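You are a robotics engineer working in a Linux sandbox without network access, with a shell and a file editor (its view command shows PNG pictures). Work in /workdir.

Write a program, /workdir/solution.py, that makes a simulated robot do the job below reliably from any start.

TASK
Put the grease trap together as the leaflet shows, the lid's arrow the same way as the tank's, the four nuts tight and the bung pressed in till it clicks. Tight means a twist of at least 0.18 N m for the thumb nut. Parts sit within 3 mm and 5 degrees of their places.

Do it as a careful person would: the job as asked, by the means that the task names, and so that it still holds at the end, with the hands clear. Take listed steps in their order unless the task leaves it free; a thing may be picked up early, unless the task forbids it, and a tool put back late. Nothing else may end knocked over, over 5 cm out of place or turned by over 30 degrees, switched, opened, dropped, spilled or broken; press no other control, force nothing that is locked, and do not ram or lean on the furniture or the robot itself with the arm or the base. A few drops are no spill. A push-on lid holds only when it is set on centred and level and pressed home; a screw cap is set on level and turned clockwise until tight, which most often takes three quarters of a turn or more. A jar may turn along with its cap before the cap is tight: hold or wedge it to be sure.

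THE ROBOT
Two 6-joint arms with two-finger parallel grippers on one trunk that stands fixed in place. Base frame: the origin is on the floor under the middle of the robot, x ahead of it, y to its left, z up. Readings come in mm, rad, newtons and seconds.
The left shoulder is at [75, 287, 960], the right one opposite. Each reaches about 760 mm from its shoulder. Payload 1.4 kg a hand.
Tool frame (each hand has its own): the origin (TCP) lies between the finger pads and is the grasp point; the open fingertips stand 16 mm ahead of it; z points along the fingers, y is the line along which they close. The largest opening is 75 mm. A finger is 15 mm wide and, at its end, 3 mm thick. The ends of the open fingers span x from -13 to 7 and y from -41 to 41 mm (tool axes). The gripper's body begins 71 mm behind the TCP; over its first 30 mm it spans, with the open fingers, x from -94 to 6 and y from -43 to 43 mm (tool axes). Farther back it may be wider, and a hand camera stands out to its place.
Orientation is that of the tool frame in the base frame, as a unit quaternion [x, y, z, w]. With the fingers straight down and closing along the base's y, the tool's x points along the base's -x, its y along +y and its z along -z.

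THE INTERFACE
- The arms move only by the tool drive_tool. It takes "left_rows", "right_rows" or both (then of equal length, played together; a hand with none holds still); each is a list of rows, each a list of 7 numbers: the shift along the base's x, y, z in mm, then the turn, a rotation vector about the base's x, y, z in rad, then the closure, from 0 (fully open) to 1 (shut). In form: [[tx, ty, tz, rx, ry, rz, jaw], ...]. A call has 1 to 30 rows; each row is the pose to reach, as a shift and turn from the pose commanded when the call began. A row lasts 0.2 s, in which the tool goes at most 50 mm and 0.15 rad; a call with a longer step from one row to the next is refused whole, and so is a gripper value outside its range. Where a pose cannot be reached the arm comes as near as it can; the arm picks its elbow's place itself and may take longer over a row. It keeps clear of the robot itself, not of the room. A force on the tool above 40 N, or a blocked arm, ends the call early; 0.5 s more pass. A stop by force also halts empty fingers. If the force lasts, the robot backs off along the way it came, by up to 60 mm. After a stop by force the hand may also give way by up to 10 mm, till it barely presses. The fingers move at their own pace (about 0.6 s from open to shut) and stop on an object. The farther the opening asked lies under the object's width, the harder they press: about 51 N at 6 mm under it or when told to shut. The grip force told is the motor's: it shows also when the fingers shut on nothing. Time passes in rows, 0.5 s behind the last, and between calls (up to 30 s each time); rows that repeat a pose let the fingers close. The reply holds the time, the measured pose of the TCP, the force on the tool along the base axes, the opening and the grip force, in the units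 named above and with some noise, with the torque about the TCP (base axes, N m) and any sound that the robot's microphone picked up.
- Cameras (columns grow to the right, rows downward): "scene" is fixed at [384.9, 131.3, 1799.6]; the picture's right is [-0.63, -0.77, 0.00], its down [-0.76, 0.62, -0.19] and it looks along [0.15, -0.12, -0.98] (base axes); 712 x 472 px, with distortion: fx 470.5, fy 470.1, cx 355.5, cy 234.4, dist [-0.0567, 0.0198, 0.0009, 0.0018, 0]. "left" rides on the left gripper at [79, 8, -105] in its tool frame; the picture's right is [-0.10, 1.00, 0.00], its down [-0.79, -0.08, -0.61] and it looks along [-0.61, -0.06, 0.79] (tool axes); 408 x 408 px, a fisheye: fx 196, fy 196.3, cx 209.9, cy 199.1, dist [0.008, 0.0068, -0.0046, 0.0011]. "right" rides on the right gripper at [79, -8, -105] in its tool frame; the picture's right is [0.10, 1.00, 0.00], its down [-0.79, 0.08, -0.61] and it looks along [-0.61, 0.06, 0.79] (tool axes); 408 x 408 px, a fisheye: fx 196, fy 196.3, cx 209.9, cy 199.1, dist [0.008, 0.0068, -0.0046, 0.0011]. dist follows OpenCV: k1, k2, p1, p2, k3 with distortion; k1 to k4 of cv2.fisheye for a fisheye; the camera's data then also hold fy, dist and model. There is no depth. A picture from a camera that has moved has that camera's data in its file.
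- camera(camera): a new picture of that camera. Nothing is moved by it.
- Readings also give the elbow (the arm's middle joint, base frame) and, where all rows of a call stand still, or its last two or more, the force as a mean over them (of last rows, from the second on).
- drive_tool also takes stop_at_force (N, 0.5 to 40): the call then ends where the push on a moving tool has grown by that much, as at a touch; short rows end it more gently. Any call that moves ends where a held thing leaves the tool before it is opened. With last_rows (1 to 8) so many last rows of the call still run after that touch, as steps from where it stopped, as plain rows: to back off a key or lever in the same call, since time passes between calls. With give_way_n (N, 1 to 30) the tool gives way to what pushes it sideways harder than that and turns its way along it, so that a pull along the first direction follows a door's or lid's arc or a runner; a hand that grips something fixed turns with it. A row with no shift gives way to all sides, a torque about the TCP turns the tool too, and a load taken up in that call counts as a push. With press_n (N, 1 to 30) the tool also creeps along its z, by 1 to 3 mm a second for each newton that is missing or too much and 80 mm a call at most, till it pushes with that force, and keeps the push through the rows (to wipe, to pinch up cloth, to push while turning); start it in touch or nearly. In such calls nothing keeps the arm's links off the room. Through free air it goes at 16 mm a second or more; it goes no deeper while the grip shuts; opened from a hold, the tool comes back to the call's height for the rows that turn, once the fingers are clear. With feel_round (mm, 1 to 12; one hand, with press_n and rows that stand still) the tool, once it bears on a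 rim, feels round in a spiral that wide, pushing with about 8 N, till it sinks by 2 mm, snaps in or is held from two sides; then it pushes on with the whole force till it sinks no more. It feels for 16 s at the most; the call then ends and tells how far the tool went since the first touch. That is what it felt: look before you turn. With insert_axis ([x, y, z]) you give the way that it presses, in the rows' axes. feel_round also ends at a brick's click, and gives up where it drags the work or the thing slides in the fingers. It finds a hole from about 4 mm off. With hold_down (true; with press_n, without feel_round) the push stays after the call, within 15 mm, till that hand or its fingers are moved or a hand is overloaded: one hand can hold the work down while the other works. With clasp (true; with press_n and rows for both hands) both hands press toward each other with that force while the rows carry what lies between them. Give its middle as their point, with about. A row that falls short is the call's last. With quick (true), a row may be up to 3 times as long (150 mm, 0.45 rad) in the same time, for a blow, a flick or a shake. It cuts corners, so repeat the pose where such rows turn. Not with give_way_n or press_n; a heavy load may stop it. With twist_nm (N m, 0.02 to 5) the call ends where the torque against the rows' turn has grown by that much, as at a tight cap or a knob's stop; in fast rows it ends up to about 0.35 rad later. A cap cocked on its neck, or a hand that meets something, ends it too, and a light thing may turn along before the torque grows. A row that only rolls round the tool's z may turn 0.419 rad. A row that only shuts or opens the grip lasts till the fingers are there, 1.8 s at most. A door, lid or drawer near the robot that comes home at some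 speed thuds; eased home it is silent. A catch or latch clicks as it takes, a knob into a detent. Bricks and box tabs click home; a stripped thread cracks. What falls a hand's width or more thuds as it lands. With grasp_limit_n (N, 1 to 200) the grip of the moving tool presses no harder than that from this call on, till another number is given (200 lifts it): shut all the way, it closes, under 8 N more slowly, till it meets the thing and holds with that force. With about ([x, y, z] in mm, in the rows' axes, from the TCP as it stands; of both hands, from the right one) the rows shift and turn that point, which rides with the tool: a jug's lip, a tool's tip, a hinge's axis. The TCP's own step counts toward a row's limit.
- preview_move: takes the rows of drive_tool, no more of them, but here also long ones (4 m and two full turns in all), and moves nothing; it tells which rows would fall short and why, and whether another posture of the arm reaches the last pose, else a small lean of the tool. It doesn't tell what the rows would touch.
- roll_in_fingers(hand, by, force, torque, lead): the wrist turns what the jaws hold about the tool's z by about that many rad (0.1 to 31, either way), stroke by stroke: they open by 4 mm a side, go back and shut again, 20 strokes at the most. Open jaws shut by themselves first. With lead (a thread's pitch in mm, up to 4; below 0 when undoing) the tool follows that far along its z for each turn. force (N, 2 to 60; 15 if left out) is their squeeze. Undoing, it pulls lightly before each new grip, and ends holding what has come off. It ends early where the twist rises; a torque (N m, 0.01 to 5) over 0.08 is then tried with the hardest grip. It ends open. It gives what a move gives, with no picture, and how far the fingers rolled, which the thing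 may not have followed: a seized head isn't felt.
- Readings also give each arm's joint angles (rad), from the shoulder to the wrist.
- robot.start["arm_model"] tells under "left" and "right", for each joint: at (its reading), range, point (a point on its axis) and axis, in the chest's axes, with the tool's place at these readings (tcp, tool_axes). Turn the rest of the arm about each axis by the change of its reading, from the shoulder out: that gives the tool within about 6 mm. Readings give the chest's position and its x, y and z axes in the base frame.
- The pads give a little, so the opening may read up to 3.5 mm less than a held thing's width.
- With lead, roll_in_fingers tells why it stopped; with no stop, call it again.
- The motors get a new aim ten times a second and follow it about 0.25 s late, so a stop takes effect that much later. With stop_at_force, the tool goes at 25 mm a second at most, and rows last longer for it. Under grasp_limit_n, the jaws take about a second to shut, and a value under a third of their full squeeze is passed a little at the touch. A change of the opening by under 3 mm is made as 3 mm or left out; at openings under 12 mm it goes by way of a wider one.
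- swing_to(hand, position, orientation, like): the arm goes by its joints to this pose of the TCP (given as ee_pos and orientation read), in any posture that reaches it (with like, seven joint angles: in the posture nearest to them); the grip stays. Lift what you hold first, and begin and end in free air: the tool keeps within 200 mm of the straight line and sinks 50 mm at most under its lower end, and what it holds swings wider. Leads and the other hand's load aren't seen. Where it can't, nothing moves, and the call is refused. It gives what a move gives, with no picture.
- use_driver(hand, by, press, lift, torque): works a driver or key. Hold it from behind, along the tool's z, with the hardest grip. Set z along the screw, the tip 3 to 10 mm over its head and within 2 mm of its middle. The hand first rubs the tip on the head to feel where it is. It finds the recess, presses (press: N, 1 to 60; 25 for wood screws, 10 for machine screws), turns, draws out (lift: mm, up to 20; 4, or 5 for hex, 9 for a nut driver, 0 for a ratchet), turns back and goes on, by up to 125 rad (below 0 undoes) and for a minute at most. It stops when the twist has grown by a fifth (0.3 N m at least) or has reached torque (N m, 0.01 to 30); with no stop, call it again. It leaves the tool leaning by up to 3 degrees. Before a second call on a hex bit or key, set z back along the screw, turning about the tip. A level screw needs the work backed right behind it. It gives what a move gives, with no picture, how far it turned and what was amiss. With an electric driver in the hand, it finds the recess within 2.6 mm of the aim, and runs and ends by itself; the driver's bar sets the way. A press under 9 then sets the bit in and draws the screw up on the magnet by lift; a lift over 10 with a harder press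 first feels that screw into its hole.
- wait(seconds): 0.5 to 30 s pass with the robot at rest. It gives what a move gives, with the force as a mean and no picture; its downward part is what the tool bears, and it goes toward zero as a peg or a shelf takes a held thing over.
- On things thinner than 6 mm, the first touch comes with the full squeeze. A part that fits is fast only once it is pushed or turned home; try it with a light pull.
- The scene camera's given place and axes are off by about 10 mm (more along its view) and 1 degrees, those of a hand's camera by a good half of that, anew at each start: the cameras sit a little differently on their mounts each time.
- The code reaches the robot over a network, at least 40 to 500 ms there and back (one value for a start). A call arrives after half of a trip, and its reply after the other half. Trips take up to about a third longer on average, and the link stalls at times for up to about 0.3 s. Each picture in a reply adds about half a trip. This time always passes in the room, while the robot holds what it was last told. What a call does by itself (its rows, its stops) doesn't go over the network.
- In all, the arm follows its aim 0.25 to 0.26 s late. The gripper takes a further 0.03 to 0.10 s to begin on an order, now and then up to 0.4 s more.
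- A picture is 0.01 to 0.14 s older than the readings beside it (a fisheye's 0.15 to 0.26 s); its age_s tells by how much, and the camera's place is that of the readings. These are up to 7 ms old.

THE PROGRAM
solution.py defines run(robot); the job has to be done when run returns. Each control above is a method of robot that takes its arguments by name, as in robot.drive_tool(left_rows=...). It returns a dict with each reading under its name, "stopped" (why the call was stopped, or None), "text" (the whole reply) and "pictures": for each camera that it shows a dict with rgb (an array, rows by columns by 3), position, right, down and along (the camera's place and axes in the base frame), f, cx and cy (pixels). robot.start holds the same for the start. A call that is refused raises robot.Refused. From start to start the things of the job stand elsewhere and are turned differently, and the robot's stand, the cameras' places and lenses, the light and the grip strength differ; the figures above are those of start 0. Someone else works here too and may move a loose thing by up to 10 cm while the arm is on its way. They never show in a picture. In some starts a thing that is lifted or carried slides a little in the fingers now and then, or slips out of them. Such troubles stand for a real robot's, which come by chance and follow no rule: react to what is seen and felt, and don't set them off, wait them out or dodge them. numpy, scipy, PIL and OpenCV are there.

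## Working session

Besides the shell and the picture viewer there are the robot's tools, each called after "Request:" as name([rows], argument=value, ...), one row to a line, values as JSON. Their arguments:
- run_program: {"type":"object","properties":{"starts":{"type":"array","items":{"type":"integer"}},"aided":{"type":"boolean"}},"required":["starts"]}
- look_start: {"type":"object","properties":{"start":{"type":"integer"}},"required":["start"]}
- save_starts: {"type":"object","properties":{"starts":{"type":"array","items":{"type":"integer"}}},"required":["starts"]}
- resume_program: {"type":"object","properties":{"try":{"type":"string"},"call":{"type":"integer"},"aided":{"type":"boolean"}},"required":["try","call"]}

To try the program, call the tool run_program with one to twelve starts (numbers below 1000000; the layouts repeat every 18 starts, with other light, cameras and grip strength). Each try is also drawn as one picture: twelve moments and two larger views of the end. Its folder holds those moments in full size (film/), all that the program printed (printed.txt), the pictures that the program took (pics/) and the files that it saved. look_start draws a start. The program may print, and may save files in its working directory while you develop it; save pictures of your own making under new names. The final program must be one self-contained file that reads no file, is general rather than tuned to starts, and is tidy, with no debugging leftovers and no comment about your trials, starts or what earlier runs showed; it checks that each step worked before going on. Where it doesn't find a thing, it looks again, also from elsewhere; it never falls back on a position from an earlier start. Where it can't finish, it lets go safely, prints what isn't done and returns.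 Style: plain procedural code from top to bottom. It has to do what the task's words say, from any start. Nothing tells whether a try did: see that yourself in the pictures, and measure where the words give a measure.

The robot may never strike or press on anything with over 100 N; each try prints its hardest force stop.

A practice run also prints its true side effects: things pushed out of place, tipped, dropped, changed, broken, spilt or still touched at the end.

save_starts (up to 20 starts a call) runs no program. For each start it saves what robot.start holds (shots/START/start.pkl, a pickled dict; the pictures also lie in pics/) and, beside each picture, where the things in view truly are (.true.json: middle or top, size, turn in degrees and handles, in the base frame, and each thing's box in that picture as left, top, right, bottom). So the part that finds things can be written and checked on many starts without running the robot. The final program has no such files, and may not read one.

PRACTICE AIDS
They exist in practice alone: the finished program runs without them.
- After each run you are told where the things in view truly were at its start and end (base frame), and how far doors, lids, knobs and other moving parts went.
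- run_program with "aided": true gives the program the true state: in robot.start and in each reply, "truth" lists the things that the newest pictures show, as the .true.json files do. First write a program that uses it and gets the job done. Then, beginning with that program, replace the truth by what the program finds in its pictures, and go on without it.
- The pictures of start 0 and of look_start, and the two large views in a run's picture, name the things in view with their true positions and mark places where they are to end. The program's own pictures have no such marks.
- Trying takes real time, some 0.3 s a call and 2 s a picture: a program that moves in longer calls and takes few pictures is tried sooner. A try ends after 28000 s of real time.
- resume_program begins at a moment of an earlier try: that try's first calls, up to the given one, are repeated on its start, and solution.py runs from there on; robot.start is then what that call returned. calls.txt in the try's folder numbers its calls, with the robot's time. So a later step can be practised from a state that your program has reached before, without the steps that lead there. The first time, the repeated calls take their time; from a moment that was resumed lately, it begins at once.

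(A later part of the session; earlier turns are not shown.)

```bash
cd /workdir && cat src/f_motion.py src/g_survey.py
```

```text
# ---------------------------------------------------------------- room for the hand

def solid_table(name):
    solids = SHAPES[name]["solids"]
    corners = SHAPES[name]["edges"][:, :3]
    return (np.vstack(solids), np.cumsum([0] + [len(s) for s in solids[:-1]]),
            corners.min(0) - (40, 40, 60), corners.max(0) + 60)


SOLID_TABLES = {name: solid_table(name) for name in SHAPES}
TABLE_BELOW_BOARD = 12


def obstacles(*skip):
    """The things that stand about, each with the pose that takes the base frame into its own."""
    return {name: inverse(where(name)) for name in S.parent if name not in skip and S.parent[name] not in HANDS}


def distance(points, scene):
    """How near the points come to the things of a scene or to the table; 40 stands for far."""
    nearest = min(40, points[:, 2].min() - S.table)
    for name, to_own in scene.items():
        planes, first, low, high = SOLID_TABLES[name]
        own = apply(to_own, points)
        own = own[((own > low) & (own < high)).all(1)]
        if len(own):
            depth = np.maximum.reduceat(own @ planes[:, :3].T + planes[:, 3], first, axis=1)
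            nearest = min(nearest, depth.min())
    return nearest


def fingers_at(opening):
    one = FINGER_POINTS + (0, opening / 2, 0)
    return np.vstack([one, one * (1, -1, 1)])


def hand_points(hand):
    """Points on the hand and on what it holds, in the tool's frame."""
    name = held_by(hand)
    load = [apply(local_pose(name), SHAPES[name]["edges"][::3, :3])] if name else []
    return np.vstack([fingers_at(S.opening[hand]), BODY_POINTS, *load])


def reach_margin(hand, tool):
    """Positive if the arm reaches the pose with room to spare; roughly in mm."""
    q, stretch = true_joints(hand, tool)
    q = q - S.x[SLOTS[hand, "offset"]]
    wrist = apply(tool, (-44, 0, -166.3)) - shoulder(hand)
    return min(505 - stretch, stretch - 130, 200 * (np.minimum(q - JOINT_LOW, JOINT_HIGH - q).min() - .07),
               np.hypot(wrist[0], wrist[1]) - 130)


def leaned_into_reach(hand, tool):
    """The pose itself, or else the pose leaned about the TCP as little as the arm needs."""
    across = np.cross(unit((tool[:3, 3] - shoulder(hand)) * (1, 1, 0)), UP)
    for degrees in sorted(np.arange(-60, 61, 1.5), key=abs):
        leaned = pose(tool[:3, 3], nudge(np.r_[0, 0, 0, across * degrees * DEG])[:3, :3] @ tool[:3, :3])
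        if reach_margin(hand, leaned) >= -4:
            return leaned
    raise Trouble(f"the {hand} arm does not reach {tool[:3, 3].round()}")


def raised(tool, height):
    return pose(height * UP) @ tool


# ---------------------------------------------------------------- moving

def wanted_joints(hand, tool):
    """The readings that the joints will have when the tool truly is at the pose."""
    q = true_joints(hand, tool)[0]
    return q - joint_error(hand, q - S.x[SLOTS[hand, "offset"]], S.x, 0)


def closure(opening):
    return float(np.clip(1 - opening / FULL_OPENING, 0, 1))


def drive(hand, commands, jaws=None, **options):
    """Sends one row for each commanded set of joint angles, and more where the steps are too long."""
    jaws = [S.jaw[hand]] * len(commands) if jaws is None else jaws
    steps, last, pace = [], arm_joints(hand, S.aim[hand])[0], 3 if options.get("quick") else 1
    for q, jaw in zip(commands, jaws):
        q = np.clip(q, JOINT_LOW + (.01, .01, .3, .01, .01, .01), JOINT_HIGH - .01)
        gap = between(arm_chain(hand, last)[0], arm_chain(hand, q)[0])
        size = max(np.linalg.norm(gap[:3]) / 44, np.linalg.norm(gap[3:]) / .135, abs(q - last).max() / .25)
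        count = int(size / pace) + 1
        steps += [(arm_chain(hand, last + (q - last) * k / count)[0], jaw) for k in range(1, count + 1)]
        last = q
    while steps:
        start, rows = S.aim[hand], []
        while steps and len(rows) < 30 and np.linalg.norm(between(start, steps[0][0])[3:]) < 2.8:
            aim, jaw = steps.pop(0)
            shift, turn = aim[:3, 3] - start[:3, 3], turn_vector(aim[:3, :3] @ start[:3, :3].T)
            rows.append([float(v) for v in (*shift, *turn, jaw)])
        try:
            reply = S.robot.drive_tool(**{hand + "_rows": rows}, **options)
        except S.robot.Refused as refusal:
            raise Trouble(f"a move was refused: {refusal}")
        S.aim[hand], S.jaw[hand] = aim, jaw
        take_reply(reply)
        if reply["stopped"]:
            S.aim[hand] = arm_chain(hand, S.q[hand])[0]
            raise Trouble(f"the {hand} arm was stopped: {reply['stopped']}")


def lead(hand, q):
    """How far the command must lie beyond the joints q to bear the load."""
    return -load_torque(hand, q) / STIFFNESS


def line(start, end, step):
    """Poses from start (left out) to end, with steps of at most `step` mm at the fingers or the wrist."""
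    shift, turn = end[:3, 3] - start[:3, 3], turn_vector(end[:3, :3] @ start[:3, :3].T)
    count = int(max(np.linalg.norm(shift), 300 * np.linalg.norm(turn)) / step) + 1
    return [pose(start[:3, 3] + shift * f, nudge(np.r_[0, 0, 0, turn * f])[:3, :3] @ start[:3, :3])
            for f in np.arange(1, count + 1) / count]


def commands_along(hand, poses, start=None):
    """Joint commands that lead each joint by its friction in the way that it is going."""
    q = S.q[hand] if start is None else start
    drag = np.clip(trailing(hand) / FRICTION, -1, 1) * (start is None)
    commands = []
    for tool in poses:
        q, before = wanted_joints(hand, tool), q
        drag = np.clip(drag + (q - before) / .003, -1, 1)
        commands.append(q + lead(hand, q) + (.9 * FRICTION - S.x[SLOTS[hand, "backlash"]]) * drag)
    return commands


def move(hand, tool, step=20, opening=None):
    """Goes straight to a pose, easing in at the end."""
    if opening is not None:
        S.jaw[hand] = closure(opening)
    poses = line(where(hand), tool, step)
    if len(poses) > 1:
        poses[-1:] = line(poses[-2], tool, step * .55)
    drive(hand, commands_along(hand, poses))


def miss(hand, tool, point=(0, 0, 0)):
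    """How far a point of the tool is from where the pose would have it: level, in height, in angle."""
    now = where(hand)
    gap = apply(tool, point) - apply(now, point)
    return np.hypot(gap[0], gap[1]), abs(gap[2]), np.linalg.norm(between(now, tool)[3:])


def correction(J, gap):
    """The error to be expected, and the joints' turns, if a gap is closed with the joints whose columns J holds."""
    thrift = np.diag(1 / np.array([.02, .012, .012, .03, .03, .03]) ** 2)
    need = np.linalg.solve(J.T @ J + thrift, J.T @ gap)
    return np.sum((J @ need - gap) ** 2) + np.sum((J * JERK) ** 2) + need @ thrift @ need, need


def settle(hand, tool, level=1., height=2., angle=.02, point=(0, 0, 0), tries=4):
    """Corrects the joints, against their friction, till a point of the tool is near enough to its aim."""
    for _ in range(tries):
        if (np.array(miss(hand, tool, point)) <= (level, height, angle)).all():
            return True
        q, now = S.q[hand], where(hand)
        trust = 1 / np.array([level, level, height, angle, angle, angle])
        gap = np.r_[apply(tool, point) - apply(now, point), turn_vector(tool[:3, :3] @ now[:3, :3].T)] * trust
        J = arm_jacobian(hand, q, apply(now, point)) * trust[:, None]
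        need = min((correction(J * used, gap) for used in JOINT_SETS), key=lambda option: option[0])[1]
        way = np.sign(need)
        lag, slack = trailing(hand), S.x[SLOTS[hand, "backlash"]] * (np.tanh(S.lag[hand] / .003) - way)
        drag = np.where(abs(need) > .001, way * np.clip(way * lag, .8 * FRICTION, 2.5 * FRICTION) + slack, .8 * lag)
        drive(hand, [q + need + lead(hand, q) + drag])
    return bool((np.array(miss(hand, tool, point)) <= (level, height, angle)).all())


def arc(hand, start, end, step):
    """Poses from start to end that swing round the arm's base."""
    centre = shoulder(hand) * (1, 1, 0)
    a, b = (heading(M[:3, 3] - centre) for M in (start, end))
    flat = [pose(R=rot_z(-angle)) @ pose(-centre) @ M for angle, M in ((a, start), (b, end))]
    rolls = [SIDE[hand] * arm_joints(hand, M)[0][5] for M in (start, end)]
    flat = [M @ pose(R=rot_z(roll)) for M, roll in zip(flat, rolls)]
    span = max(np.linalg.norm(end[:3, 3] - start[:3, 3]), 300 * np.linalg.norm(between(start, end)[3:]),
               300 * abs(rolls[1] - rolls[0]))
    count, turn = int(span / step) + 1, between(*flat)[3:]
    return [pose(centre, rot_z(a + f * (b - a)))
            @ pose(flat[0][:3, 3] * (1 - f) + flat[1][:3, 3] * f, flat[0][:3, :3])
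            @ nudge(np.r_[0, 0, 0, turn * f]) @ pose(R=rot_z(-rolls[0] * (1 - f) - rolls[1] * f))
            for f in np.arange(1, count + 1) / count]


def way_through(poses, step):
    return [M for a, b in zip(poses, poses[1:]) if np.linalg.norm(between(a, b)) > 1 for M in line(a, b, step)]


def out_from_under(hand, tool, points):
    """The pose shifted outward as far as it takes for the hand's points to rise past the robot's trunk."""
    away = unit((tool[:3, 3] - shoulder(hand)) * (1, 1, 0))
    column = np.vstack([apply(raised(tool, height), points) for height in range(0, 121, 40)])
    shift = next((s for s in range(0, 100, 5) if distance(column + s * away, {"trunk": np.eye(4)}) > 8), 0)
    return pose(shift * away) @ tool


def travel(hand, tool, opening=None, step=30):
    """Goes to a pose by the lowest way, up, across and down, that leaves room around hand and load."""
    start, scene, points = where(hand), obstacles(), hand_points(hand)
    if opening is not None:
        points = np.vstack([points, fingers_at(opening)])
    first, last = (out_from_under(hand, M, points) for M in (start, tool))
    for rise in range(0, 261, 20):
        top = min(start[2, 3], tool[2, 3]) + rise
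        a, b = (raised(M, max(top - M[2, 3], 0)) for M in (first, last))
        across = [leaned_into_reach(hand, M) for M in arc(hand, a, b, step)]
        room = [distance(apply(M, points), scene) for M in across]
        ends = [distance(apply(M, points), scene) - 3 for M in (first, last)]
        gone = [np.array([np.linalg.norm(between(end, M) * (1, 1, 1, 150, 150, 150)) for M in across])
                for end in (a, b)]
        if (room >= np.minimum(28, np.minimum(ends[0] + .4 * gone[0], ends[1] + .4 * gone[1]))).all():
            break
    else:
        raise Trouble(f"no free way for the {hand} hand")
    up, down = way_through([start, first, a], step * .7), way_through([b, last, tool], step * .7)
    poses = [leaned_into_reach(hand, M) for M in up] + across + [leaned_into_reach(hand, M) for M in down]
    if len(poses) > 1:
        poses[-1:] = line(poses[-2], poses[-1], step * .4)
    jaws = [S.jaw[hand] if opening is None or k < len(up) else closure(opening) for k in range(len(poses))]
    drive(hand, commands_along(hand, poses), jaws)


def set_jaws(hand, opening, force=None):
    """Opens or shuts the fingers where the hand stands."""
    options = {} if force is None else {"grasp_limit_n": force}
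    drive(hand, [arm_joints(hand, S.aim[hand])[0]] * 2, [closure(opening)] * 2, **options)


# ---------------------------------------------------------------- finding the kit

def begin(robot):
    S.robot, S.x, S.cov = robot, np.zeros(6 * len(SLOTS)), np.zeros((6 * len(SLOTS),) * 2)
    S.q, S.lag, S.opening, S.aim, S.read, S.mount, S.parent = {}, {}, {}, {}, {}, {}, {}
    S.finger_looks, S.working, S.oriented = {hand: 0 for hand in HANDS}, None, []
    S.first_axes, S.blocked, S.jaws, S.closed = {}, [], dict(JAWS), False
    take_reply(robot.start)
    S.jaw = {hand: closure(S.opening[hand]) for hand in HANDS}
    pictures = {camera: {**picture, "camera": camera} for camera, picture in robot.start["pictures"].items()}
    S.base = {"scene": camera_pose(pictures["scene"])}
    reset_slot("scene", (8, 8, 15, .015, .015, .015))
    put("trunk", None, np.eye(4), np.zeros(6))
    for hand in HANDS:
        for what, sigma in ARM_SIGMA.items():
            reset_slot((hand, what), sigma)
        S.x[SLOTS[hand, "backlash"]] = np.array([-2.3, -.9, -.4, -.4, -.5, -.5]) / 1000
        S.x[SLOTS[hand, "give"]] = -.05
        S.base[hand] = S.mount[hand] = inverse(S.aim[hand]) @ camera_pose(pictures[hand])
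        see_fingers(pictures[hand])
    return pictures["scene"]


def colour_maps(picture):
    """How red, orange, yellow and blue each pixel is, from 0 to 1, whatever the light."""
    r, g, b = np.moveaxis(np.log(cv2.GaussianBlur(picture["rgb"], (0, 0), .7).astype(np.float32) + 12), 2, 0)
    warm, cool = r - g - np.median(r - g), g - b - np.median(g - b)
    maps = {RED: (warm - 1.3 * abs(cool) - .15) / .25, ORANGE: np.minimum(warm - .15, cool - .25) / .15,
            YELLOW: (cool - 1.5 * abs(warm - .1) - .3) / .25, BLUE: np.minimum(-warm - .1, -cool - .15) / .15}
    return {colour: np.clip(m, 0, 1) for colour, m in maps.items()}


def board_guesses(picture, height):
    """Poses of the board that put the coloured parts on the picture's coloured patches, best first."""
    maps, to_camera, cell = colour_maps(picture), inverse(camera_at("scene")), 5
    x, y = np.meshgrid(np.arange(-100, 1200, cell), np.arange(-1000, 1000, cell), indexing="ij")
    spots = [(RED, nut, (0, 0, 16)) for nut in NUTS] + [
        (ORANGE, "bung", (0, 0, 16)), (YELLOW, "lid", (-40, -45, 6)), (YELLOW, "lid", (40, -45, 6)),
        (YELLOW, "weir", (0, 0, 60)), (BLUE, "baffle", (0, -35, 75)), (BLUE, "baffle", (0, 35, 75))]
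    layers = []
    for colour, name, point in spots:
        spot = apply(BOARD_PLACE[name], point)
        uv = project(picture, apply(to_camera, np.stack([x, y, np.full(x.shape, height + spot[2])], -1)))
        layer = cv2.remap(cv2.dilate(maps[colour], np.ones((3, 3))), uv.astype(np.float32), None, cv2.INTER_LINEAR)
        layers.append((spot, cv2.GaussianBlur(layer, (0, 0), 1.2)))
    guesses = []
    for yaw in np.arange(0, 360, 2) * DEG:
        total = 0
        for spot, layer in layers:
            shift = rot_z(yaw) @ spot / cell
            total = total + cv2.warpAffine(layer, np.array([[1, 0, -shift[1]], [0, 1, -shift[0]]]), layer.shape[::-1])
        k = np.argmax(total)
        guesses.append((total.flat[k], pose((x.flat[k], y.flat[k], height), rot_z(yaw))))
    best = []
    for score, M in sorted(guesses, key=lambda guess: -guess[0]):
        if all(np.linalg.norm(between(M, other) * (1, 1, 1, 0, 0, 300)) > 60 for other in best):
            best.append(M)
    return best[:3]


def find_board(picture):
    """Finds the board with its parts in a picture of the scene camera."""
    kit, sigma, fits = kit_shape(BOARD_PLACE), (12, 12, 20, .1 * DEG, .1 * DEG, 2.5 * DEG), []
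    for guess in board_guesses(picture, 750):
        put("board", None, guess, sigma)
        fit = try_fit(picture, "board", kit)[0]
        fits += [(fit["score"], guess)] if fit else []
    if not fits:
        return False
    put("board", None, max(fits, key=lambda fit: fit[0])[1], sigma)
    if not see(picture, "board", kit, least=.5):
        return False
    for name, place in BOARD_PLACE.items():
        put(name, "board", where("board") @ place)
    S.table = where("board")[2, 3] - TABLE_BELOW_BOARD
    return True



# ---------------------------------------------------------------- finding a thing that is not where it was

ROUND = ["pipe", "bung", *NUTS]


def ground(point):
    """The height of the board, or else of the table, under a point."""
    x, y, _ = apply(inverse(where("board")), point)
    on_board = abs(x) < 360 and abs(y) < 140
    return apply(where("board"), (x, y, 0 if on_board else -TABLE_BELOW_BOARD))[2]


def on_ground(point, turn):
    """The pose of a thing that stands upright on the board or the table under a point."""
    board = where("board")[:3, :3]
    return pose((*point[:2], ground(point)), board @ rot_z(turn - heading(board[:, 0])))


def edge_layer(picture, x, y, z):
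    """The picture's colour gradients as they would lie on a level plane."""
    X = apply(inverse(camera_at(picture["camera"])), np.stack([x, y, np.full(x.shape, z)], -1))
    uv = project(picture, X)
    flat = cv2.remap(picture["rgb"], uv.astype(np.float32), None, cv2.INTER_LINEAR).astype(np.float32)
    inside = in_picture(picture, X, uv)[..., None]
    return [cv2.Sobel(flat, -1, *order) / 8 * inside for order in ((0, 1), (1, 0))]


def edge_response(layer, angle, colour):
    """Where the layer has an edge that faces the given way, from 0 to 1."""
    c, s = np.cos(angle), np.sin(angle)
    across, along = c * layer[0] + s * layer[1], c * layer[1] - s * layer[0]
    e = np.maximum(-across @ colour, 0) if any(colour) else np.linalg.norm(across, axis=2)
    e = np.maximum(e - np.linalg.norm(along, axis=2), 0).astype(np.float32)
    return cv2.dilate(e * e / (e * e + 5 ** 2), np.ones((3, 3)))


def scan(picture, name, radius):
    """Upright poses round the last known place that put the thing's upper edges on edges of the picture."""
    edges = SHAPES[name]["edges"]
    edges = edges[edges[:, 8] > .9]
    edges = edges[::len(edges) // 90 + 1]
    centre, size, cell = where(name)[:3, 3], np.hypot(edges[:, 0], edges[:, 1]).max(), 2
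    inner, border = int(radius / cell), int(size / cell) + 2
    x, y = centre[:2, None, None] + cell * np.mgrid[-inner - border:inner + border, -inner - border:inner + border]
    turns = heading(where(name)[:3, 0]) + (np.zeros(1) if name in ROUND else np.arange(-90 * DEG, 90 * DEG, 5 / size))
    guesses = []
    for height in {round(ground(centre + (*corner, 0))) for corner in circle(radius, sides=8)} | {round(ground(centre))}:
        layers, responses = {z: edge_layer(picture, x, y, height + z) for z in set(edges[:, 2].round())}, {}
        best, best_turn = np.zeros((2, 2 * inner, 2 * inner))
        for turn in turns:
            total = 0
            for e in placed(pose(R=rot_z(turn)), shape([edges]))["edges"]:
                key = round(e[2]), round(heading(e[9:12]) / (15 * DEG)) % 24, tuple(e[16:19])
                if key not in responses:
                    responses[key] = edge_response(layers[key[0]], key[1] * 15 * DEG, key[2])
                i, j = border + np.rint(e[:2] / cell).astype(int)
                total = total + responses[key][i:i + 2 * inner, j:j + 2 * inner]
            best_turn[total > best], best = turn, np.maximum(best, total)
        best = cv2.GaussianBlur(best, (0, 0), .7)
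        for i, j in np.argwhere((best == cv2.dilate(best, np.ones((7, 7)))) & (best > .3 * len(edges))):
            spot = (x[i + border, j + border], y[i + border, j + border], height)
            guesses.append((best[i, j], pose(spot, rot_z(best_turn[i, j]))))
    scene, points = obstacles(name, *riders(name)), edges[:, :3] * (1, 1, .7)
    guesses = [M for _, M in sorted(guesses, key=lambda guess: -guess[0])[:40] if abs(ground(M[:3, 3]) - M[2, 3]) < 4]
    return [M for M in guesses if distance(apply(M, points), scene) > 3][:6]


def riders(name):
    return [other for other, parent in S.parent.items() if parent == name]


def best_guess(picture, name, parent, guesses, sigma, least, lowest):
    """Notes a thing at the guessed pose that fits best, if any has the least match and the lowest score."""
    known, trials = (S.parent[name], S.base[name], S.x.copy(), S.cov.copy()), []
    for guess in guesses:
        put(name, parent, guess, sigma)
        fit = try_fit(picture, name)[0]
        log("  guess", name, guess[:3, 3], heading(guess[:3, 0]) / DEG, *((fit["count"], float(fit["match"]), float(fit["score"])) if fit else ()))  #dev
        if fit and fit["match"] > least and fit["score"] > lowest and fit["count"] > 11:
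            trials.append((fit["score"], guess))
        S.parent[name], S.base[name], S.x, S.cov = known[0], known[1], known[2].copy(), known[3].copy()
    if trials:
        put(name, parent, max(trials, key=lambda trial: trial[0])[1], sigma)
        see(picture, name)
    return bool(trials)


def search(picture, name, radius, rival=None):
    """Searches a picture for a thing round its last known place, and notes it where it fits better than the rival."""
    least, lowest = (max(GOOD_MATCH, rival["match"] + .1), rival["score"]) if rival else (GOOD_MATCH, 0)
    guesses = [] if name in SLOT_X else scan(picture, name, radius)
    return best_guess(picture, name, "board", guesses, (3, 3, .7, .005, .005, .04), least, lowest)


def find(picture, name):
    """Like see, but a thing that fits poorly where it was is searched for round there."""
    fit = try_fit(picture, name)[0]
    if fit and fit["match"] < GOOD_MATCH and S.parent[name] == "board" and search(picture, name, 130, fit):
        return True
    return see(picture, name)


def seek(hand, name):
    """Looks for a thing from above, from several places, and last with the scene camera."""
    centre = where(name)[:3, 3] * (1, 1, 0) + (S.table + 270) * UP
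    bearing = heading(centre - shoulder(hand))
    for shift, turn in [((-40, 0), 0), ((-60, 90), -.5), ((-60, -90), .5), ((-160, 0), 0), (None, 0)]:
        if shift is None:
            park(hand)
            picture = snapshot("scene")
        else:
            spot = centre + rot_z(bearing) @ (*shift, 0)
            outward = (spot - shoulder(hand)) * (1, 1, 0)
            spot += unit(outward) * (np.clip(np.linalg.norm(outward), 250, 560) - np.linalg.norm(outward))
            travel(hand, leaned_into_reach(hand, pose(spot, tool_axes(bearing + turn, 30 * DEG))))
            picture = snapshot(hand)
        see_kit(picture)
        if name != "tank":
            find(picture, "tank")
        if see(picture, name, least=GOOD_MATCH - .1 * (name in SLOT_X)) or search(picture, name, 160 if shift else 300):
            return
    raise Trouble(f"the {name} is not to be seen")
```

```bash
cd /workdir && cat src/d_things.py src/e_filter.py
```

```text
# ---------------------------------------------------------------- the things of the job
# Each frame has its origin in the middle of the thing's underside; the arrows of tank and lid are +x.

FLANGE_TOP, STUD_TOP, RIB_TOP, TANK_FLOOR, SPIGOT_TOP, LID_THICKNESS = 114, 132, 106, 18, 38, 6
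WALL = np.array([109, 64])
STUDS = [(-108, 74), (108, 74), (108, -74), (-108, -74)]
SLOT_X = {"screen": -35, "baffle": 10, "weir": 55}
PLATE_HEIGHT = {"screen": 90, "baffle": 92, "weir": 72}
RACK_X = {"screen": 290, "baffle": 190, "weir": 240}
STRAINER_X, SPIGOT_X, BUNG_HOLE_X, BUNG_PLUG, THREAD_PITCH = -73, 84, 80, 6.2, 1
NUTS = ["nut 1", "nut 2", "nut 3", "nut 4"]
FACING_FRONT = rot_x(90 * DEG)
LID_LABEL = mark(rectangle(-60.2, 60.2, -60.2, -29.9), LID_THICKNESS, YELLOW)

SHAPES = {
    "trunk": prism(rectangle(-110, 185, -455, 455), 815, 880),  # the plate under the arms, well grown
    "board": joined(mark(rectangle(-359.5, 359.5, -139.3, 139.3, 8), 0),
                    shape(solids=[block(rectangle(-360, 360, -140, 140), -12, 0), block(circle(13, 115, -105, 12), 0, 4)]),
                    shape(solids=[block(rectangle(x - 8, x + 8, 4, 128), 0, 17) for x in RACK_X.values()])),
    "tank": joined(
        mark(rectangle(-122, 122, -86, 86, 8), FLANGE_TOP),
        rim(rectangle(-107, 107, -62, 62), TANK_FLOOR, FLANGE_TOP, 15),
        walls(107, 62, 122, 86, FLANGE_TOP - 3, FLANGE_TOP),
        walls(107, 62, 109.5, 64.5, 14, FLANGE_TOP - 2),
        shape([outline_edges(rectangle(-109.2, 109.2, -64, 64), 13, FLANGE_TOP - 3, top=False)],
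              [block(rectangle(-108, 108, -63, 63), 14, TANK_FLOOR)]),
        placed(pose((0, -65.2, 0), FACING_FRONT), mark(rectangle(-60, 60, 58.9, 88.6), 0, YELLOW)),
        placed(pose((0, 0, 84), rot_y(-90 * DEG)), prism(circle(19.8), 109.5, 132)),
        placed(pose((0, 0, 40), rot_y(90 * DEG)), prism(circle(19.3), 109.5, 132.3, DARK)),
        shape(solids=[block(rectangle(x - 5, x + 5, y - 5, y + 5), TANK_FLOOR, RIB_TOP)
                      for x in SLOT_X.values() for y in (-57, 57)]),
        prism(circle(10.3, SPIGOT_X), TANK_FLOOR, SPIGOT_TOP, bottom=False),
        *[prism(circle(2.8, x, y, 16), FLANGE_TOP, STUD_TOP) for x, y in STUDS]),
    "screen": joined(plate(PLATE_HEIGHT["screen"]),
                     *[placed(pose(R=rot_z(turn) @ rot_y(-90 * DEG)), mark(rectangle(11, 81, -51, 51), 1.5))
                       for turn in (0, np.pi)]),
    "baffle": plate(PLATE_HEIGHT["baffle"], BLUE),
    "weir": plate(PLATE_HEIGHT["weir"], YELLOW),
    "strainer": joined(shape([outline_edges(rectangle(-57.6, 57.6, -28.6, 28.6), 0, 78, rim=2.5)]),
                       rim(rectangle(-55.2, 55.2, -26, 26), 0, 78, 2.5),
                       shape(solids=[block(rectangle(-57.6, 57.6, -28.6, 28.6), 0, 78)]),
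                       prism(rectangle(-5.8, 5.8, -25.5, 25.5), 78, 91.5, bottom=False)),
    "pipe": joined(prism(circle(13.9), 0, 80), rim(circle(10.9), 0, 80, 3)),
    "lid": joined(prism(rectangle(-121.8, 121.8, -85.8, 85.8, 8), 0, LID_THICKNESS),
                  prism(rectangle(-38.5, 38.5, -7.3, 7.3), LID_THICKNESS, 31.6),
                  LID_LABEL,
                  rim(circle(11.3, BUNG_HOLE_X), 0, LID_THICKNESS),
                  *[rim(circle(3.5, x, y, 12), 0, LID_THICKNESS) for x, y in STUDS]),
    "bung": joined(prism(circle(9.1), .5, BUNG_PLUG, ORANGE, top=False, upright=False),
                   prism(circle(14.4), BUNG_PLUG, 10.5, ORANGE), prism(circle(8.5), 10.5, 24, bottom=False)),
    **{nut: joined(prism(circle(13.25), 5.5, 18, RED), prism(circle(7.8), 0, 5.5, RED, top=False),
                   mark(circle(3, sides=12), 18, DARK)) for nut in NUTS},
}
# Down in the dark tank, only the strainer's bright rim and its handle show.
STRAINER_IN_TANK = joined(mark(rectangle(-58.5, 58.5, -29, 29), 78.9, LIGHT),
                          mark(rectangle(-55.2, 55.2, -25.7, 25.7)[::-1], 78.9, LIGHT),
                          shape(solids=[block(rectangle(-57.6, 57.6, -28.6, 28.6), 0, 78.9)]),
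                          prism(rectangle(-5.8, 5.8, -25.5, 25.5), 78.9, 92, bottom=False))
CLOSED_TANK = joined(SHAPES["tank"], placed(pose((0, 0, FLANGE_TOP)), SHAPES["lid"]))

# Where the parts board keeps each part.  This only tells where to look first.
BOARD_PLACE = {"tank": pose((0, 42, 0)), "strainer": pose((215, -75, 0)), "pipe": pose((325, -75, 0)),
               "lid": pose((-262, 0, 0), rot_z(90 * DEG)), "bung": pose((115, -105, 1)),
               **{name: pose((x, 66, 0)) for name, x in RACK_X.items()},
               **{nut: pose((-125 + 60 * k, -105, 0)) for k, nut in enumerate(NUTS)}}
# Free places on the board, to set a part down for a new grip.
SPARE_PLACE = {**BOARD_PLACE, "pipe": pose((275, -75, 0)), "bung": pose((65, -100, 0))}
PLATE_SPOTS = [(154, 35, 0), (160, 66, 0), (215, 40, 0), (215, 66, 0), (265, 66, 0)]
# The places in the tank's frame, as the leaflet shows them.
GOAL = {"strainer": pose((STRAINER_X, .4, TANK_FLOOR), rot_z(90 * DEG)), "pipe": pose((SPIGOT_X, 0, TANK_FLOOR)),
        "lid": pose((0, 0, FLANGE_TOP)), "bung": pose((BUNG_HOLE_X, 0, FLANGE_TOP + LID_THICKNESS - BUNG_PLUG)),
        **{name: pose((x, 0, TANK_FLOOR)) for name, x in SLOT_X.items()}}
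WEIGHT = {"screen": 1.1, "baffle": .8, "weir": .8, "strainer": 1., "pipe": .3, "lid": 3., "bung": .1,
          **{nut: .1 for nut in NUTS}}  # newtons


def kit_shape(places):
    return joined(SHAPES["board"], *[placed(M, SHAPES[name]) for name, M in places.items()])


# ---------------------------------------------------------------- the arms

HANDS = ("left", "right")
SIDE = {"left": 1, "right": -1}
JOINT_LOW = np.array([-2.583, -1.535, .035, -1.535, .035, -2.059])
JOINT_HIGH = np.array([3.019, 2.059, 3.054, 1.535, 3.106, 2.059])
STIFFNESS = np.array([80, 80, 80, 10, 10, 10.])  # N m per rad
FRICTION = np.array([5, 15, 14, 9, 8, 8.]) / 1000  # how far a joint trails its command
JERK = np.array([1.2, 2.5, 3.5, 4, 2.5, 2]) / 1000  # by how much a joint misses a small step
JOINT_SETS = np.array(list(np.ndindex(*[2] * 6)))[1:]
UPPER_ARM, FOREARM, ELBOW_KINK = 264, np.hypot(245, 60), np.arctan2(60, 245)
FLIP = np.diag([-1., 1, -1])
FULL_OPENING = 75
# A finger, from tip to root: z, outer face, and z, x, y of its slanted far edge; y counts from the pad.
FINGER = np.array([(14.8, 3., 14.8, -2.3, -.4), (6.8, 4.2, 6.8, -11.7, -.1), (-1.2, 5.5, -1.2, -19.7, .3),
                   (-13.2, 7.8, -11.2, -27.8, .7), (-25.2, 12.7, -21.2, -35.9, 1.1),
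                   (-37.2, 17.5, -31.2, -44.2, 1.5), (-49.2, 22.2, -41.2, -52.9, 2.)])
FINGER_FRONT = 7.4


def shoulder(hand):
    return np.array([60, 300 * SIDE[hand], 960.])


def arm_chain(hand, q):
    """The tool's pose, and a point on and the direction of each joint's axis."""
    s = SIDE[hand]
    R0 = rot_z(-s * q[0])
    R1 = R0 @ rot_y(q[1])
    R2 = R1 @ rot_y(q[2] - np.pi / 2)
    R3 = R2 @ rot_y(q[3] - np.pi / 2)
    R4 = R3 @ rot_x(s * (q[4] - np.pi / 2))
    R5 = R4 @ rot_z(s * q[5])
    points = np.cumsum([shoulder(hand), R0 @ (20, 0, 0), R1 @ (0, 0, UPPER_ARM), R2 @ (245, 0, 60),
                        R3 @ (0, 0, -74), np.zeros(3)], axis=0)
    axes = np.array([-s * UP, R0[:, 1], R0[:, 1], R0[:, 1], s * R3[:, 0], s * R4[:, 2]])
    return pose(points[5] + R5 @ (-44, 0, -166.3), R5 @ FLIP), points, axes


def arm_jacobian(hand, q, point=None):
    """Shift of a point (the TCP if none) and turn of the tool for each joint's turn, in base axes."""
    tool, points, axes = arm_chain(hand, q)
    return np.hstack([np.cross(axes, (tool[:3, 3] if point is None else point) - points), axes]).T


def arm_joints(hand, tool, least_bend=0.):
    """The joint angles for a tool pose, and how far the arm must stretch (516 at the most)."""
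    s = SIDE[hand]
    wrist = apply(tool, (-44, 0, -166.3)) - shoulder(hand)
    bearing = heading(wrist)
    M = rot_z(-bearing) @ tool[:3, :3] @ FLIP
    pitch = np.arctan2(M[0, 2], M[2, 2])
    x, z = np.hypot(wrist[0], wrist[1]) - 20 + 74 * np.sin(pitch), wrist[2] + 74 * np.cos(pitch)
    stretch = np.hypot(x, z)
    cosine = (stretch ** 2 - UPPER_ARM ** 2 - FOREARM ** 2) / (2 * UPPER_ARM * FOREARM)
    bend = np.arccos(np.clip(cosine, -1, np.cos(least_bend)))
    lift = np.arctan2(x, z) - np.arctan2(FOREARM * np.sin(bend), UPPER_ARM + FOREARM * np.cos(bend))
    return np.array([-s * bearing, lift, bend + ELBOW_KINK, pitch + np.pi - lift - bend - ELBOW_KINK,
                     np.pi / 2 - s * np.arcsin(np.clip(M[1, 2], -1, 1)), s * np.arctan2(M[1, 0], M[1, 1])]), stretch


def own_weight_torque(hand, q):
    tool, points, axes = arm_chain(hand, q)
    middles = np.vstack([points[0], (points[1:4] + points[2:5]) / 2, points[5], apply(tool, (-44, 0, -90))])
    weights = np.array([0, 14.4, 9.8, 4.6, 3.9, 7.8]) / 1000
    levers = np.triu(np.ones((6, 6))) * weights @ middles - points * np.cumsum(weights[::-1])[::-1, None]
    return (np.cross(levers, -UP) * axes).sum(1)


def tool_axes(bearing, tilt):
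    """Fingers tilted from straight down toward the bearing, closing level, with the camera behind."""
    return rot_z(bearing) @ rot_y(-tilt) @ FLIP


def finger_outline(opening):
    """The fingers' edges as the hand's camera sees them."""
    edges, front = [], np.array([1., 0, 0])
    for s in (1, -1):
        out = np.array([0, s, 0.])
        outer = np.c_[np.full(7, FINGER_FRONT), s * (opening / 2 + FINGER[:, 1]), FINGER[:, 0]]
        far = np.c_[FINGER[:, 3], s * (opening / 2 + FINGER[:, 4]), FINGER[:, 2]]
        tip = np.array([FINGER_FRONT, far[0, 1], far[0, 2]])
        edges += [edge(a, b, front, out, 9, 9, PRINTED, ANY) for a, b in zip([tip, *outer], outer)]
        edges += [edge(a, b, -out, -front, 9, 9, PRINTED, ANY) for a, b in zip([tip, *far[:-2]], far)]
    return shape(edges)


def gripper_solids(opening):
    """What hides things from the hand's own camera, a little grown."""
    solids = [block(rectangle(-100, 11, -50, 50), -200, -62), block(rectangle(-100, 11, -62, 62), -75, -56)]
    sections = [(17, 4.5, -4), (-13, 9.5, -32), (-56, 27, -72)]
    for s in (1, -1):
        for pair in zip(sections, sections[1:]):
            solids.append(hull([(x, s * (opening / 2 + y), z) for z, thick, far in pair
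                                for x in (far, 9) for y in (-1, thick)]))
    return solids


def arm_solids(hand, q):
    """What an arm hides from the scene camera, well grown."""
    tool, points, _ = arm_chain(hand, q)
    spine = [*points[1:5], apply(tool, (-20, 0, -40)), apply(tool, (70, 0, -120))]
    cube = 55 * (2 * np.array(list(np.ndindex(2, 2, 2))) - 1)
    return [hull(np.vstack([a + cube, b + cube])) for a, b in zip(spine, spine[1:])]


def spread_points(corners, step):
    """Points about `step` apart on all lines between the given corners."""
    corners = np.array(corners, float)
    return np.vstack([np.linspace(a, b, int(np.linalg.norm(b - a) / step) + 2)
                      for k, a in enumerate(corners) for b in corners[:k]])


def finger_points():
    points = []
    for z in np.r_[16:-47:-3.5, -53:-72:-9]:
        far = np.interp(-z, np.r_[-FINGER[:4, 2], 46], np.r_[FINGER[:4, 3], -92])
        thick = np.interp(-z, -FINGER[:, 0], FINGER[:, 1])
        points += [(x, y, z) for x in np.linspace(far, FINGER_FRONT, 5 + int(-far / 30)) for y in (0, thick)]
    return np.array(points)


def body_points():
    """Points on the gripper's body, its motors, the camera and the camera's rod."""
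    ring = circle(1, sides=10)
    camera = [(90 + 16 * np.cos(a), y, -127 + 16 * np.sin(a)) for a in np.arange(4) * 90 * DEG for y in (-20, -7, 7, 20)]
    return np.vstack([spread_points([(x, y, z) for x in (-94, 6) for y in (-43, 43)], 9) for z in (-71, -86, -101)]
                     + [np.c_[ring * r + (-44, 0), np.full(10, z)] for r, z in ((31, -125), (40, -150), (45, -185))]
                     + [camera, np.linspace((-15, 0, -126), (75, 0, -126), 12)])


FINGER_POINTS, BODY_POINTS = finger_points(), body_points()


# ---------------------------------------------------------------- what is known, and how well

class S:
    """The state of the run."""


ARM_SIGMA = {"base": np.array([13, 13, 10, .015, .015, .015]), "offset": np.full(6, .05), "gain": np.full(6, .008),
             "sag": np.array([.01, 3, 4, 8, 8, .01]) / 1000, "backlash": np.full(6, .001), "give": np.full(6, .03),
             "play": np.array([1.3, 1.2, 1.3, 2, 2.5, 2.5]) / 1000, "tool": np.array([1, 1, 2, .008, .008, .001]),
             "mount": np.array([4, 4, 6.5, .008, .008, .008])}
MIDDLE_JOINTS = np.array([0, .6, 1.3, .7, 1.57, 0])
SLOTS = {key: slice(6 * k, 6 * k + 6) for k, key in enumerate(
    [(hand, what) for hand in HANDS for what in ARM_SIGMA] + ["scene", *SHAPES])}
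GOOD_MATCH = .7
ON_SUPPORT = (2, 2, .3, .2 * DEG, .2 * DEG, 1 * DEG)


class Trouble(Exception):
    """A step did not work; the text says what went wrong."""


def reset_slot(key, sigma):
    k = SLOTS[key]
    S.x[k], S.cov[k, :], S.cov[:, k] = 0, 0, 0
    S.cov[k, k] = np.diag(np.square(sigma))


def take_reply(reply):
    """Notes the readings; the play of a joint that has moved is less well known."""
    S.reply = reply
    for hand in HANDS:
        read = pose(reply[hand + "_ee_pos"], Rotation.from_quat(reply[hand + "_orientation"]).as_matrix())
        q = np.array(reply[hand + "_joint angles"])[[0, 1, 3, 4, 5, 6]]
        tool = arm_chain(hand, q)[0]
        trust = np.array([8, 8, 8, 1200, 1200, 1200.])
        gap = np.r_[read[:3, 3] - tool[:3, 3], turn_vector(read[:3, :3] @ tool[:3, :3].T)] * trust
        J = arm_jacobian(hand, q) * trust[:, None]
        q = q + np.linalg.solve(J.T @ J + 1000. ** 2 * np.eye(6), J.T @ gap)
        k, keep = SLOTS[hand, "play"], np.exp(-np.maximum(abs(q - S.q.get(hand, q)) - .001, 0) / .1)
        S.x[k] *= keep
        S.cov[k, :] *= keep[:, None]
        S.cov[:, k] *= keep
        S.cov[k, k] += np.diag((1 - keep ** 2) * ARM_SIGMA["play"] ** 2)
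        S.q[hand], S.opening[hand] = q, reply[hand + "_opening"]
        S.read[hand] = read
        S.aim.setdefault(hand, read)
        S.lag[hand] = trailing(hand)


def held_by(hand):
    return next((name for name, parent in S.parent.items() if parent == hand), None)


def load_torque(hand, q):
    """Joint torques (N m) from the weight of what the hand carries."""
    name = held_by(hand)
    if name is None:
        return np.zeros(6)
    middle = apply(arm_chain(hand, q)[0], local_pose(name)[:3, 3])
    return -WEIGHT[name] / 1000 * arm_jacobian(hand, q, middle)[2]


def trailing(hand):
    """How far each joint trails its command, beyond what the load explains."""
    return arm_joints(hand, S.aim[hand])[0] - S.q[hand] + load_torque(hand, S.q[hand]) / STIFFNESS


def joint_error(hand, q, x, lag):
    """How far the true joint angles lie from the readings q, while the joints trail their commands by the lag."""
    offset, gain, sag, backlash, give, play = (x[SLOTS[hand, k]] for k in list(ARM_SIGMA)[1:7])
    torque = own_weight_torque(hand, q) + load_torque(hand, q)
    return offset + gain * (q - MIDDLE_JOINTS) + sag * torque + backlash * np.tanh(lag / .003) + give * lag + play


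def base_error(hand, x):
    return pose(shoulder(hand)) @ nudge(x[SLOTS[hand, "base"]]) @ pose(-shoulder(hand))


def true_joints(hand, tool):
    """The true joint angles and the arm's stretch for a true pose of the tool."""
    tool = inverse(base_error(hand, S.x)) @ tool @ inverse(nudge(S.x[SLOTS[hand, "tool"]]))
    return arm_joints(hand, tool, .26)


def local_pose(name, x=None):
    return S.base[name] @ nudge((S.x if x is None else x)[SLOTS[name]])


def where(name, x=None):
    """The true pose, in the base frame, of a thing or of a hand's tool."""
    x = S.x if x is None else x
    if name in HANDS:
        q = S.q[name] + joint_error(name, S.q[name], x, S.lag[name])
        return base_error(name, x) @ arm_chain(name, q)[0] @ nudge(x[SLOTS[name, "tool"]])
    parent = S.parent[name]
    return local_pose(name, x) if parent is None else where(parent, x) @ local_pose(name, x)


def camera_at(camera, x=None):
    x = S.x if x is None else x
    if camera == "scene":
        return S.base["scene"] @ nudge(x[SLOTS["scene"]])
    return where(camera, x) @ S.base[camera] @ nudge(x[SLOTS[camera, "mount"]])


def put(name, parent, world_pose, sigma=ON_SUPPORT):
    """Notes that a thing now stands on, or is held by, the parent."""
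    base = world_pose if parent is None else inverse(where(parent)) @ world_pose
    S.parent[name], S.base[name] = parent, base
    reset_slot(name, sigma)


def loosen(name, sigma, frame=np.eye(4)):
    """Allows that a thing has shifted since it was last seen; sigma is meant in the given frame of the thing."""
    R = frame[:3, :3]
    A = np.block([[R, np.cross(frame[:3, 3], R.T).T], [np.zeros((3, 3)), R]]) * sigma
    S.cov[SLOTS[name], SLOTS[name]] += A @ A.T


def linearise(camera, name, x):
    """The pose of a thing in a camera's frame, and how it changes with the state."""
    keys, link = ["scene"] if camera == "scene" else [(camera, what) for what in ARM_SIGMA], name
    while link is not None:
        keys += [(link, what) for what in ARM_SIGMA] if link in HANDS else [link]
        link = S.parent.get(link)
    seen = inverse(camera_at(camera, x)) @ where(name, x)
    H = np.zeros((6, len(x)))
    for i in {i for key in keys for i in range(SLOTS[key].start, SLOTS[key].stop)}:
        shifted = x.copy()
        shifted[i] += 1e-5
        H[:, i] = between(seen, inverse(camera_at(camera, shifted)) @ where(name, shifted)) / 1e-5
    return seen, H


def absorb(camera, name, fit, seen, H, doubt=1):
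    """Kalman update by one fit, which is never trusted beyond a small floor."""
    floor = np.diag(np.square([.25, .25, .25, .002, .002, .002])) * doubt ** 2
    soften = np.linalg.inv(np.eye(6) + fit["information"] @ floor)
    information, pull = soften @ fit["information"], soften @ fit["pull"]
    x = S.x
    for again in (True, False):
        gain = S.cov @ H.T @ np.linalg.inv(np.eye(6) + information @ H @ S.cov @ H.T)
        away = between(seen, fit["pose"])
        x = S.x + gain @ (information @ (away + H @ (x - S.x)) + pull)
        if not again or np.linalg.norm(away[3:]) < .02:
            break
        seen, H = linearise(camera, name, x)
    S.x, S.cov = x, S.cov - gain @ information @ H @ S.cov
    S.cov = (S.cov + S.cov.T) / 2


# ---------------------------------------------------------------- looking

def snapshot(camera):
    """A picture; if a hand's camera has crept on since the last readings, another one after a pause."""
    for _ in range(3):
        picture = {**S.robot.camera(camera=camera)["pictures"][camera], "camera": camera}
        if camera == "scene":
            break
        mount = inverse(S.read[camera]) @ camera_pose(picture)
        crept = np.linalg.norm(between(S.mount[camera], mount) * (1, 1, 1, 200, 200, 200))
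        S.mount[camera] = S.mount[camera] @ nudge(between(S.mount[camera], mount) * (.3 if crept < 2.5 else .05))
        if crept < 1.6:
            break
        log("crept", float(crept))  #dev
        take_reply(S.robot.wait(seconds=.5))
    return picture


def blockers(camera, skip):
    """The solids, in the camera's frame, of the hand and of all things but the skipped ones.

    A carried thing is grown a little, so that its outline is not taken for an edge that lies just behind it."""
    eye = camera_at(camera)
    solids = [(planes - (0, 0, 0, 1.2 * (S.parent[name] in HANDS))) @ inverse(where(name)) @ eye
              for name in S.parent if name not in (*skip, "trunk") for planes in SHAPES[name]["solids"]]
    if camera == "scene":
        solids += [planes @ eye for hand in HANDS for planes in arm_solids(hand, S.q[hand])]
    elif camera not in skip:
        solids += [planes @ inverse(where(camera)) @ eye for planes in gripper_solids(S.opening[camera])]
    return solids


def try_fit(picture, name, part=None, skip=()):
    """Fits a thing where it is expected, without yet believing the result."""
    camera = picture["camera"]
    seen, H = linearise(camera, name, S.x)
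    cov = H @ S.cov @ H.T + np.diag(np.square([.3, .3, .3, .002, .002, .002]))
    if name == "tank" and S.closed:
        part, skip = CLOSED_TANK, ["lid"]
    if name == "strainer" and S.parent[name] == "tank":
        part = STRAINER_IN_TANK
    fit = fit_shape(picture, part or SHAPES[name], seen, cov, blockers(camera, (name, *skip)))
    return fit, seen, H


def see(picture, name, part=None, skip=(), least=.55, doubt=1):
    """Updates the state from a thing in a picture.  True if it is there, None if too little of it could show."""
    fit, seen, H = try_fit(picture, name, part, skip)
    if fit is None or name == "tank" and S.parent["lid"] in HANDS and fit["count"] < 45:
        return None
    if fit["match"] < least:
        return False
    absorb(picture["camera"], name, fit, seen, H, doubt)
    return True


def see_again(picture, name, **how):
    """Like see, but if a thing fits poorly, allows for more play in the arm and tries again."""
    found = see(picture, name, least=GOOD_MATCH, **how)
    if found is False:
        if picture["camera"] in HANDS:
            k = SLOTS[picture["camera"], "play"]
            S.cov[k, k] += np.diag(np.square(3 * ARM_SIGMA["play"]))
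        found = see(picture, name, least=.6, **how)
    return found


def see_kit(picture):
    """Gets a camera's bearings, roughly from the board and all on it as one shape, then from the board's edges."""
    to_board = inverse(where("board"))
    places = {name: to_board @ where(name) for name in BOARD_PLACE if S.parent[name] not in HANDS}
    see_again(picture, "board", part=kit_shape(places), skip=["board", *places], doubt=3)
    see(picture, "board", least=GOOD_MATCH)


def see_fingers(picture):
    hand = picture["camera"]
    return see(picture, hand, finger_outline(S.opening[hand]), skip=SHAPES)


def look(hand, *names):
    """Takes a picture with a hand's camera and fits the named things; tells which were found."""
    picture = snapshot(hand)
    found = {name: see_kit(picture) if name == "board" else see_again(picture, name) if name == "tank"
             else see(picture, name) for name in names}
    if held_by(hand) is None and S.opening[hand] > 35 and S.finger_looks[hand] < 6:
        S.finger_looks[hand] += bool(see_fingers(picture))
    S.picture = picture
    return found
```

```bash
cd /workdir && cat s65.py && cat lib.py && cat dev/x3.py && cat dev/full.py && cat build.py && ls dev && cat sumr.py
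```

```text
from lib import *
import sys
log=lambda *a:None
import lib; lib.log=log
for n in range(18):
    ideal(n); T=where('tank')
    print(n,T[:2,3].round(),round(heading(T[:3,0])/DEG),end=' ')
    for hand in HANDS:
        other=HANDS[hand=='left']; middle=apply(T,(0,0,210)); r=[]
        for back in (0,100,200,300):
            eye=apply(T,(230*SIDE[hand],-back,270)); 
            m=[]
            for turn in (-30,30):
                axes=tool_axes(heading(middle-eye)+turn*DEG,50*DEG)
                m.append(round(reach_margin(other,pose(eye-axes@S.base[other][:3,3],axes))))
            r.append('%4d/%4d'%tuple(m))
        print('|',hand,*r,end=' ')
    print()
import glob as _g, sys as _s
for _f in sorted(_g.glob('/workdir/src/[a-y]_*.py')): exec(compile(open(_f).read(),_f,'exec'))
from tl import load,sheet,rundir
def draw(pic,items,s=2,gamma=.75,crop=None):
    im=cv2.resize((255*(pic['rgb']/255.)**gamma).astype(np.uint8),None,fx=s,fy=s,interpolation=cv2.INTER_CUBIC)
    for uv,col in items:
        for i,p in enumerate(uv):
            c=col if isinstance(col,tuple) else ((0,255,0) if col[i]>.5 else (255,0,0))
            cv2.circle(im,tuple(int(v*16) for v in (p+.5)*s-.5),10 if s<4 else 16,c,-1,cv2.LINE_AA,4)
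    if crop: im=im[crop[1]*s:(crop[1]+crop[3])*s,crop[0]*s:(crop[0]+crop[2])*s]
    return im
def truth_pose(l,name,k=0,z=752.):
    t=[t for t in l['truth'] if name in t['name']][k]
    return pose(t['centre'][:2]+[z],rot_z(t['yaw']*DEG))
def adj(M):
    R,p=M[:3,:3],M[:3,3];A=np.zeros((6,6));A[:3,:3]=A[3:,3:]=R;A[:3,3:]=np.cross(p,R.T).T;return A
def ortho(pic,M,o,ex,ey,w,h,s):
    a,b=np.meshgrid(np.arange(0,w,1/s),np.arange(0,h,1/s))
    P=np.array(o)+a[...,None]*np.array(ex)+b[...,None]*np.array(ey)
    uv=project(pic,apply(M,P)).astype(np.float32)
    return cv2.remap(pic['rgb'],uv[...,0],uv[...,1],cv2.INTER_CUBIC)
import pickle
from tl import plot
def logof(d): return pickle.load(open(sorted(_g.glob('/workdir/runs/%s*'%d))[0]+'/log.pkl','rb'))
def restore(p):
    S.closed=False
    for k,v in pickle.loads(pickle.dumps(p['state'])).items(): setattr(S,k,v)
    pic=dict(p['pic']);pic['rgb']=cv2.imdecode(p['png'],1);pic['camera']=p['cam'];return pic
class _Fake:
    def __init__(s,n): s.start=pickle.load(open('/workdir/shots/%d/start.pkl'%n,'rb'))
LAY=pickle.load(open('/workdir/lay.pkl','rb'))
def ideal(n):
    global see_fingers
    f=see_fingers;see_fingers=lambda p:None
    begin(_Fake(n));see_fingers=f
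    put('board',None,LAY[n]@inverse(BOARD_PLACE['tank']))
    for name,place in BOARD_PLACE.items(): put(name,'board',where('board')@place)
    S.table=740
def log(*a): print(*[('%.2f'%x) if isinstance(x,float) else x for x in a])
def tell(*a): pass
def wrap(a): return (a + np.pi) % (2 * np.pi) - np.pi
DEV['troubles']=2; DEV['stop']='screen'
_lo=lift_out
def lift_out(hand,name):
    S.robot.camera(camera=hand);tell(name)
    r=_lo(hand,name)
    S.robot.camera(camera=hand);tell(name)
    return r
DEV['troubles']=7
"""build.py final | build.py dev/x.py [run call]"""
import sys,glob,base64,zlib
src=''.join(open(f).read() for f in sorted(glob.glob('/workdir/src/[a-z]_*.py')))
if sys.argv[1]=='final':
    src=''.join(l for l in src.splitlines(True) if not l.rstrip().endswith('#dev'))
else:
    src+=open('/workdir/dev/wrap.py').read()+open(sys.argv[1]).read()
    if len(sys.argv)>2:
        d=sorted(glob.glob('/workdir/runs/%s*'%sys.argv[2]))[0];print(d)
        src+='\nRESUME=(%d,%r)\n'%(int(sys.argv[3]),base64.b64encode(zlib.compress(open(d+'/ck_%s.pkl'%sys.argv[3],'rb').read())).decode())
    src+='\nrun=_dev_run(run)\n'
open('/workdir/solution.py','w').write(src);compile(src,'s','exec')
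b1.py
common.py
full.py
held.py
l1.py
l2.py
leaf.py
n1.py
n2.py
n3.py
n4.py
n5.py
n6.py
p1.py
regrip.py
retight.py
stop.py
t1.py
wrap.py
x1.py
x2.py
x3.py
import sys,glob,re
for d in sorted(sum((glob.glob('/workdir/runs/%s*'%a) for a in sys.argv[1:]),[])):
    L=open(d+'/dev.txt').read().split('\n');print('#',d[14:]);last={}
    for i,l in enumerate(L):
        l=re.sub(' +',' ',l)
        if '] truth ' in l and 'not shown' not in l: t=l
        if re.match(r'\[\d+\] left ',l):
            m=re.search(r'truth (\w+).*?\[(.*?)\] yaw (\S+) tilt (\d+)',t);last[m.group(1)]='%s(%s y%s t%s)'%(m.group(1),m.group(2).strip(),m.group(3),m.group(4))
        if 'TROUBLE' in l or 'SLID' in l or 'EXC' in l or ('!!' in l and 'heard' not in l and 'allow' not in l): print('   ',l[:150])
    print('  ',*[v for k,v in last.items() if k not in('nut','bung','lid')])
```

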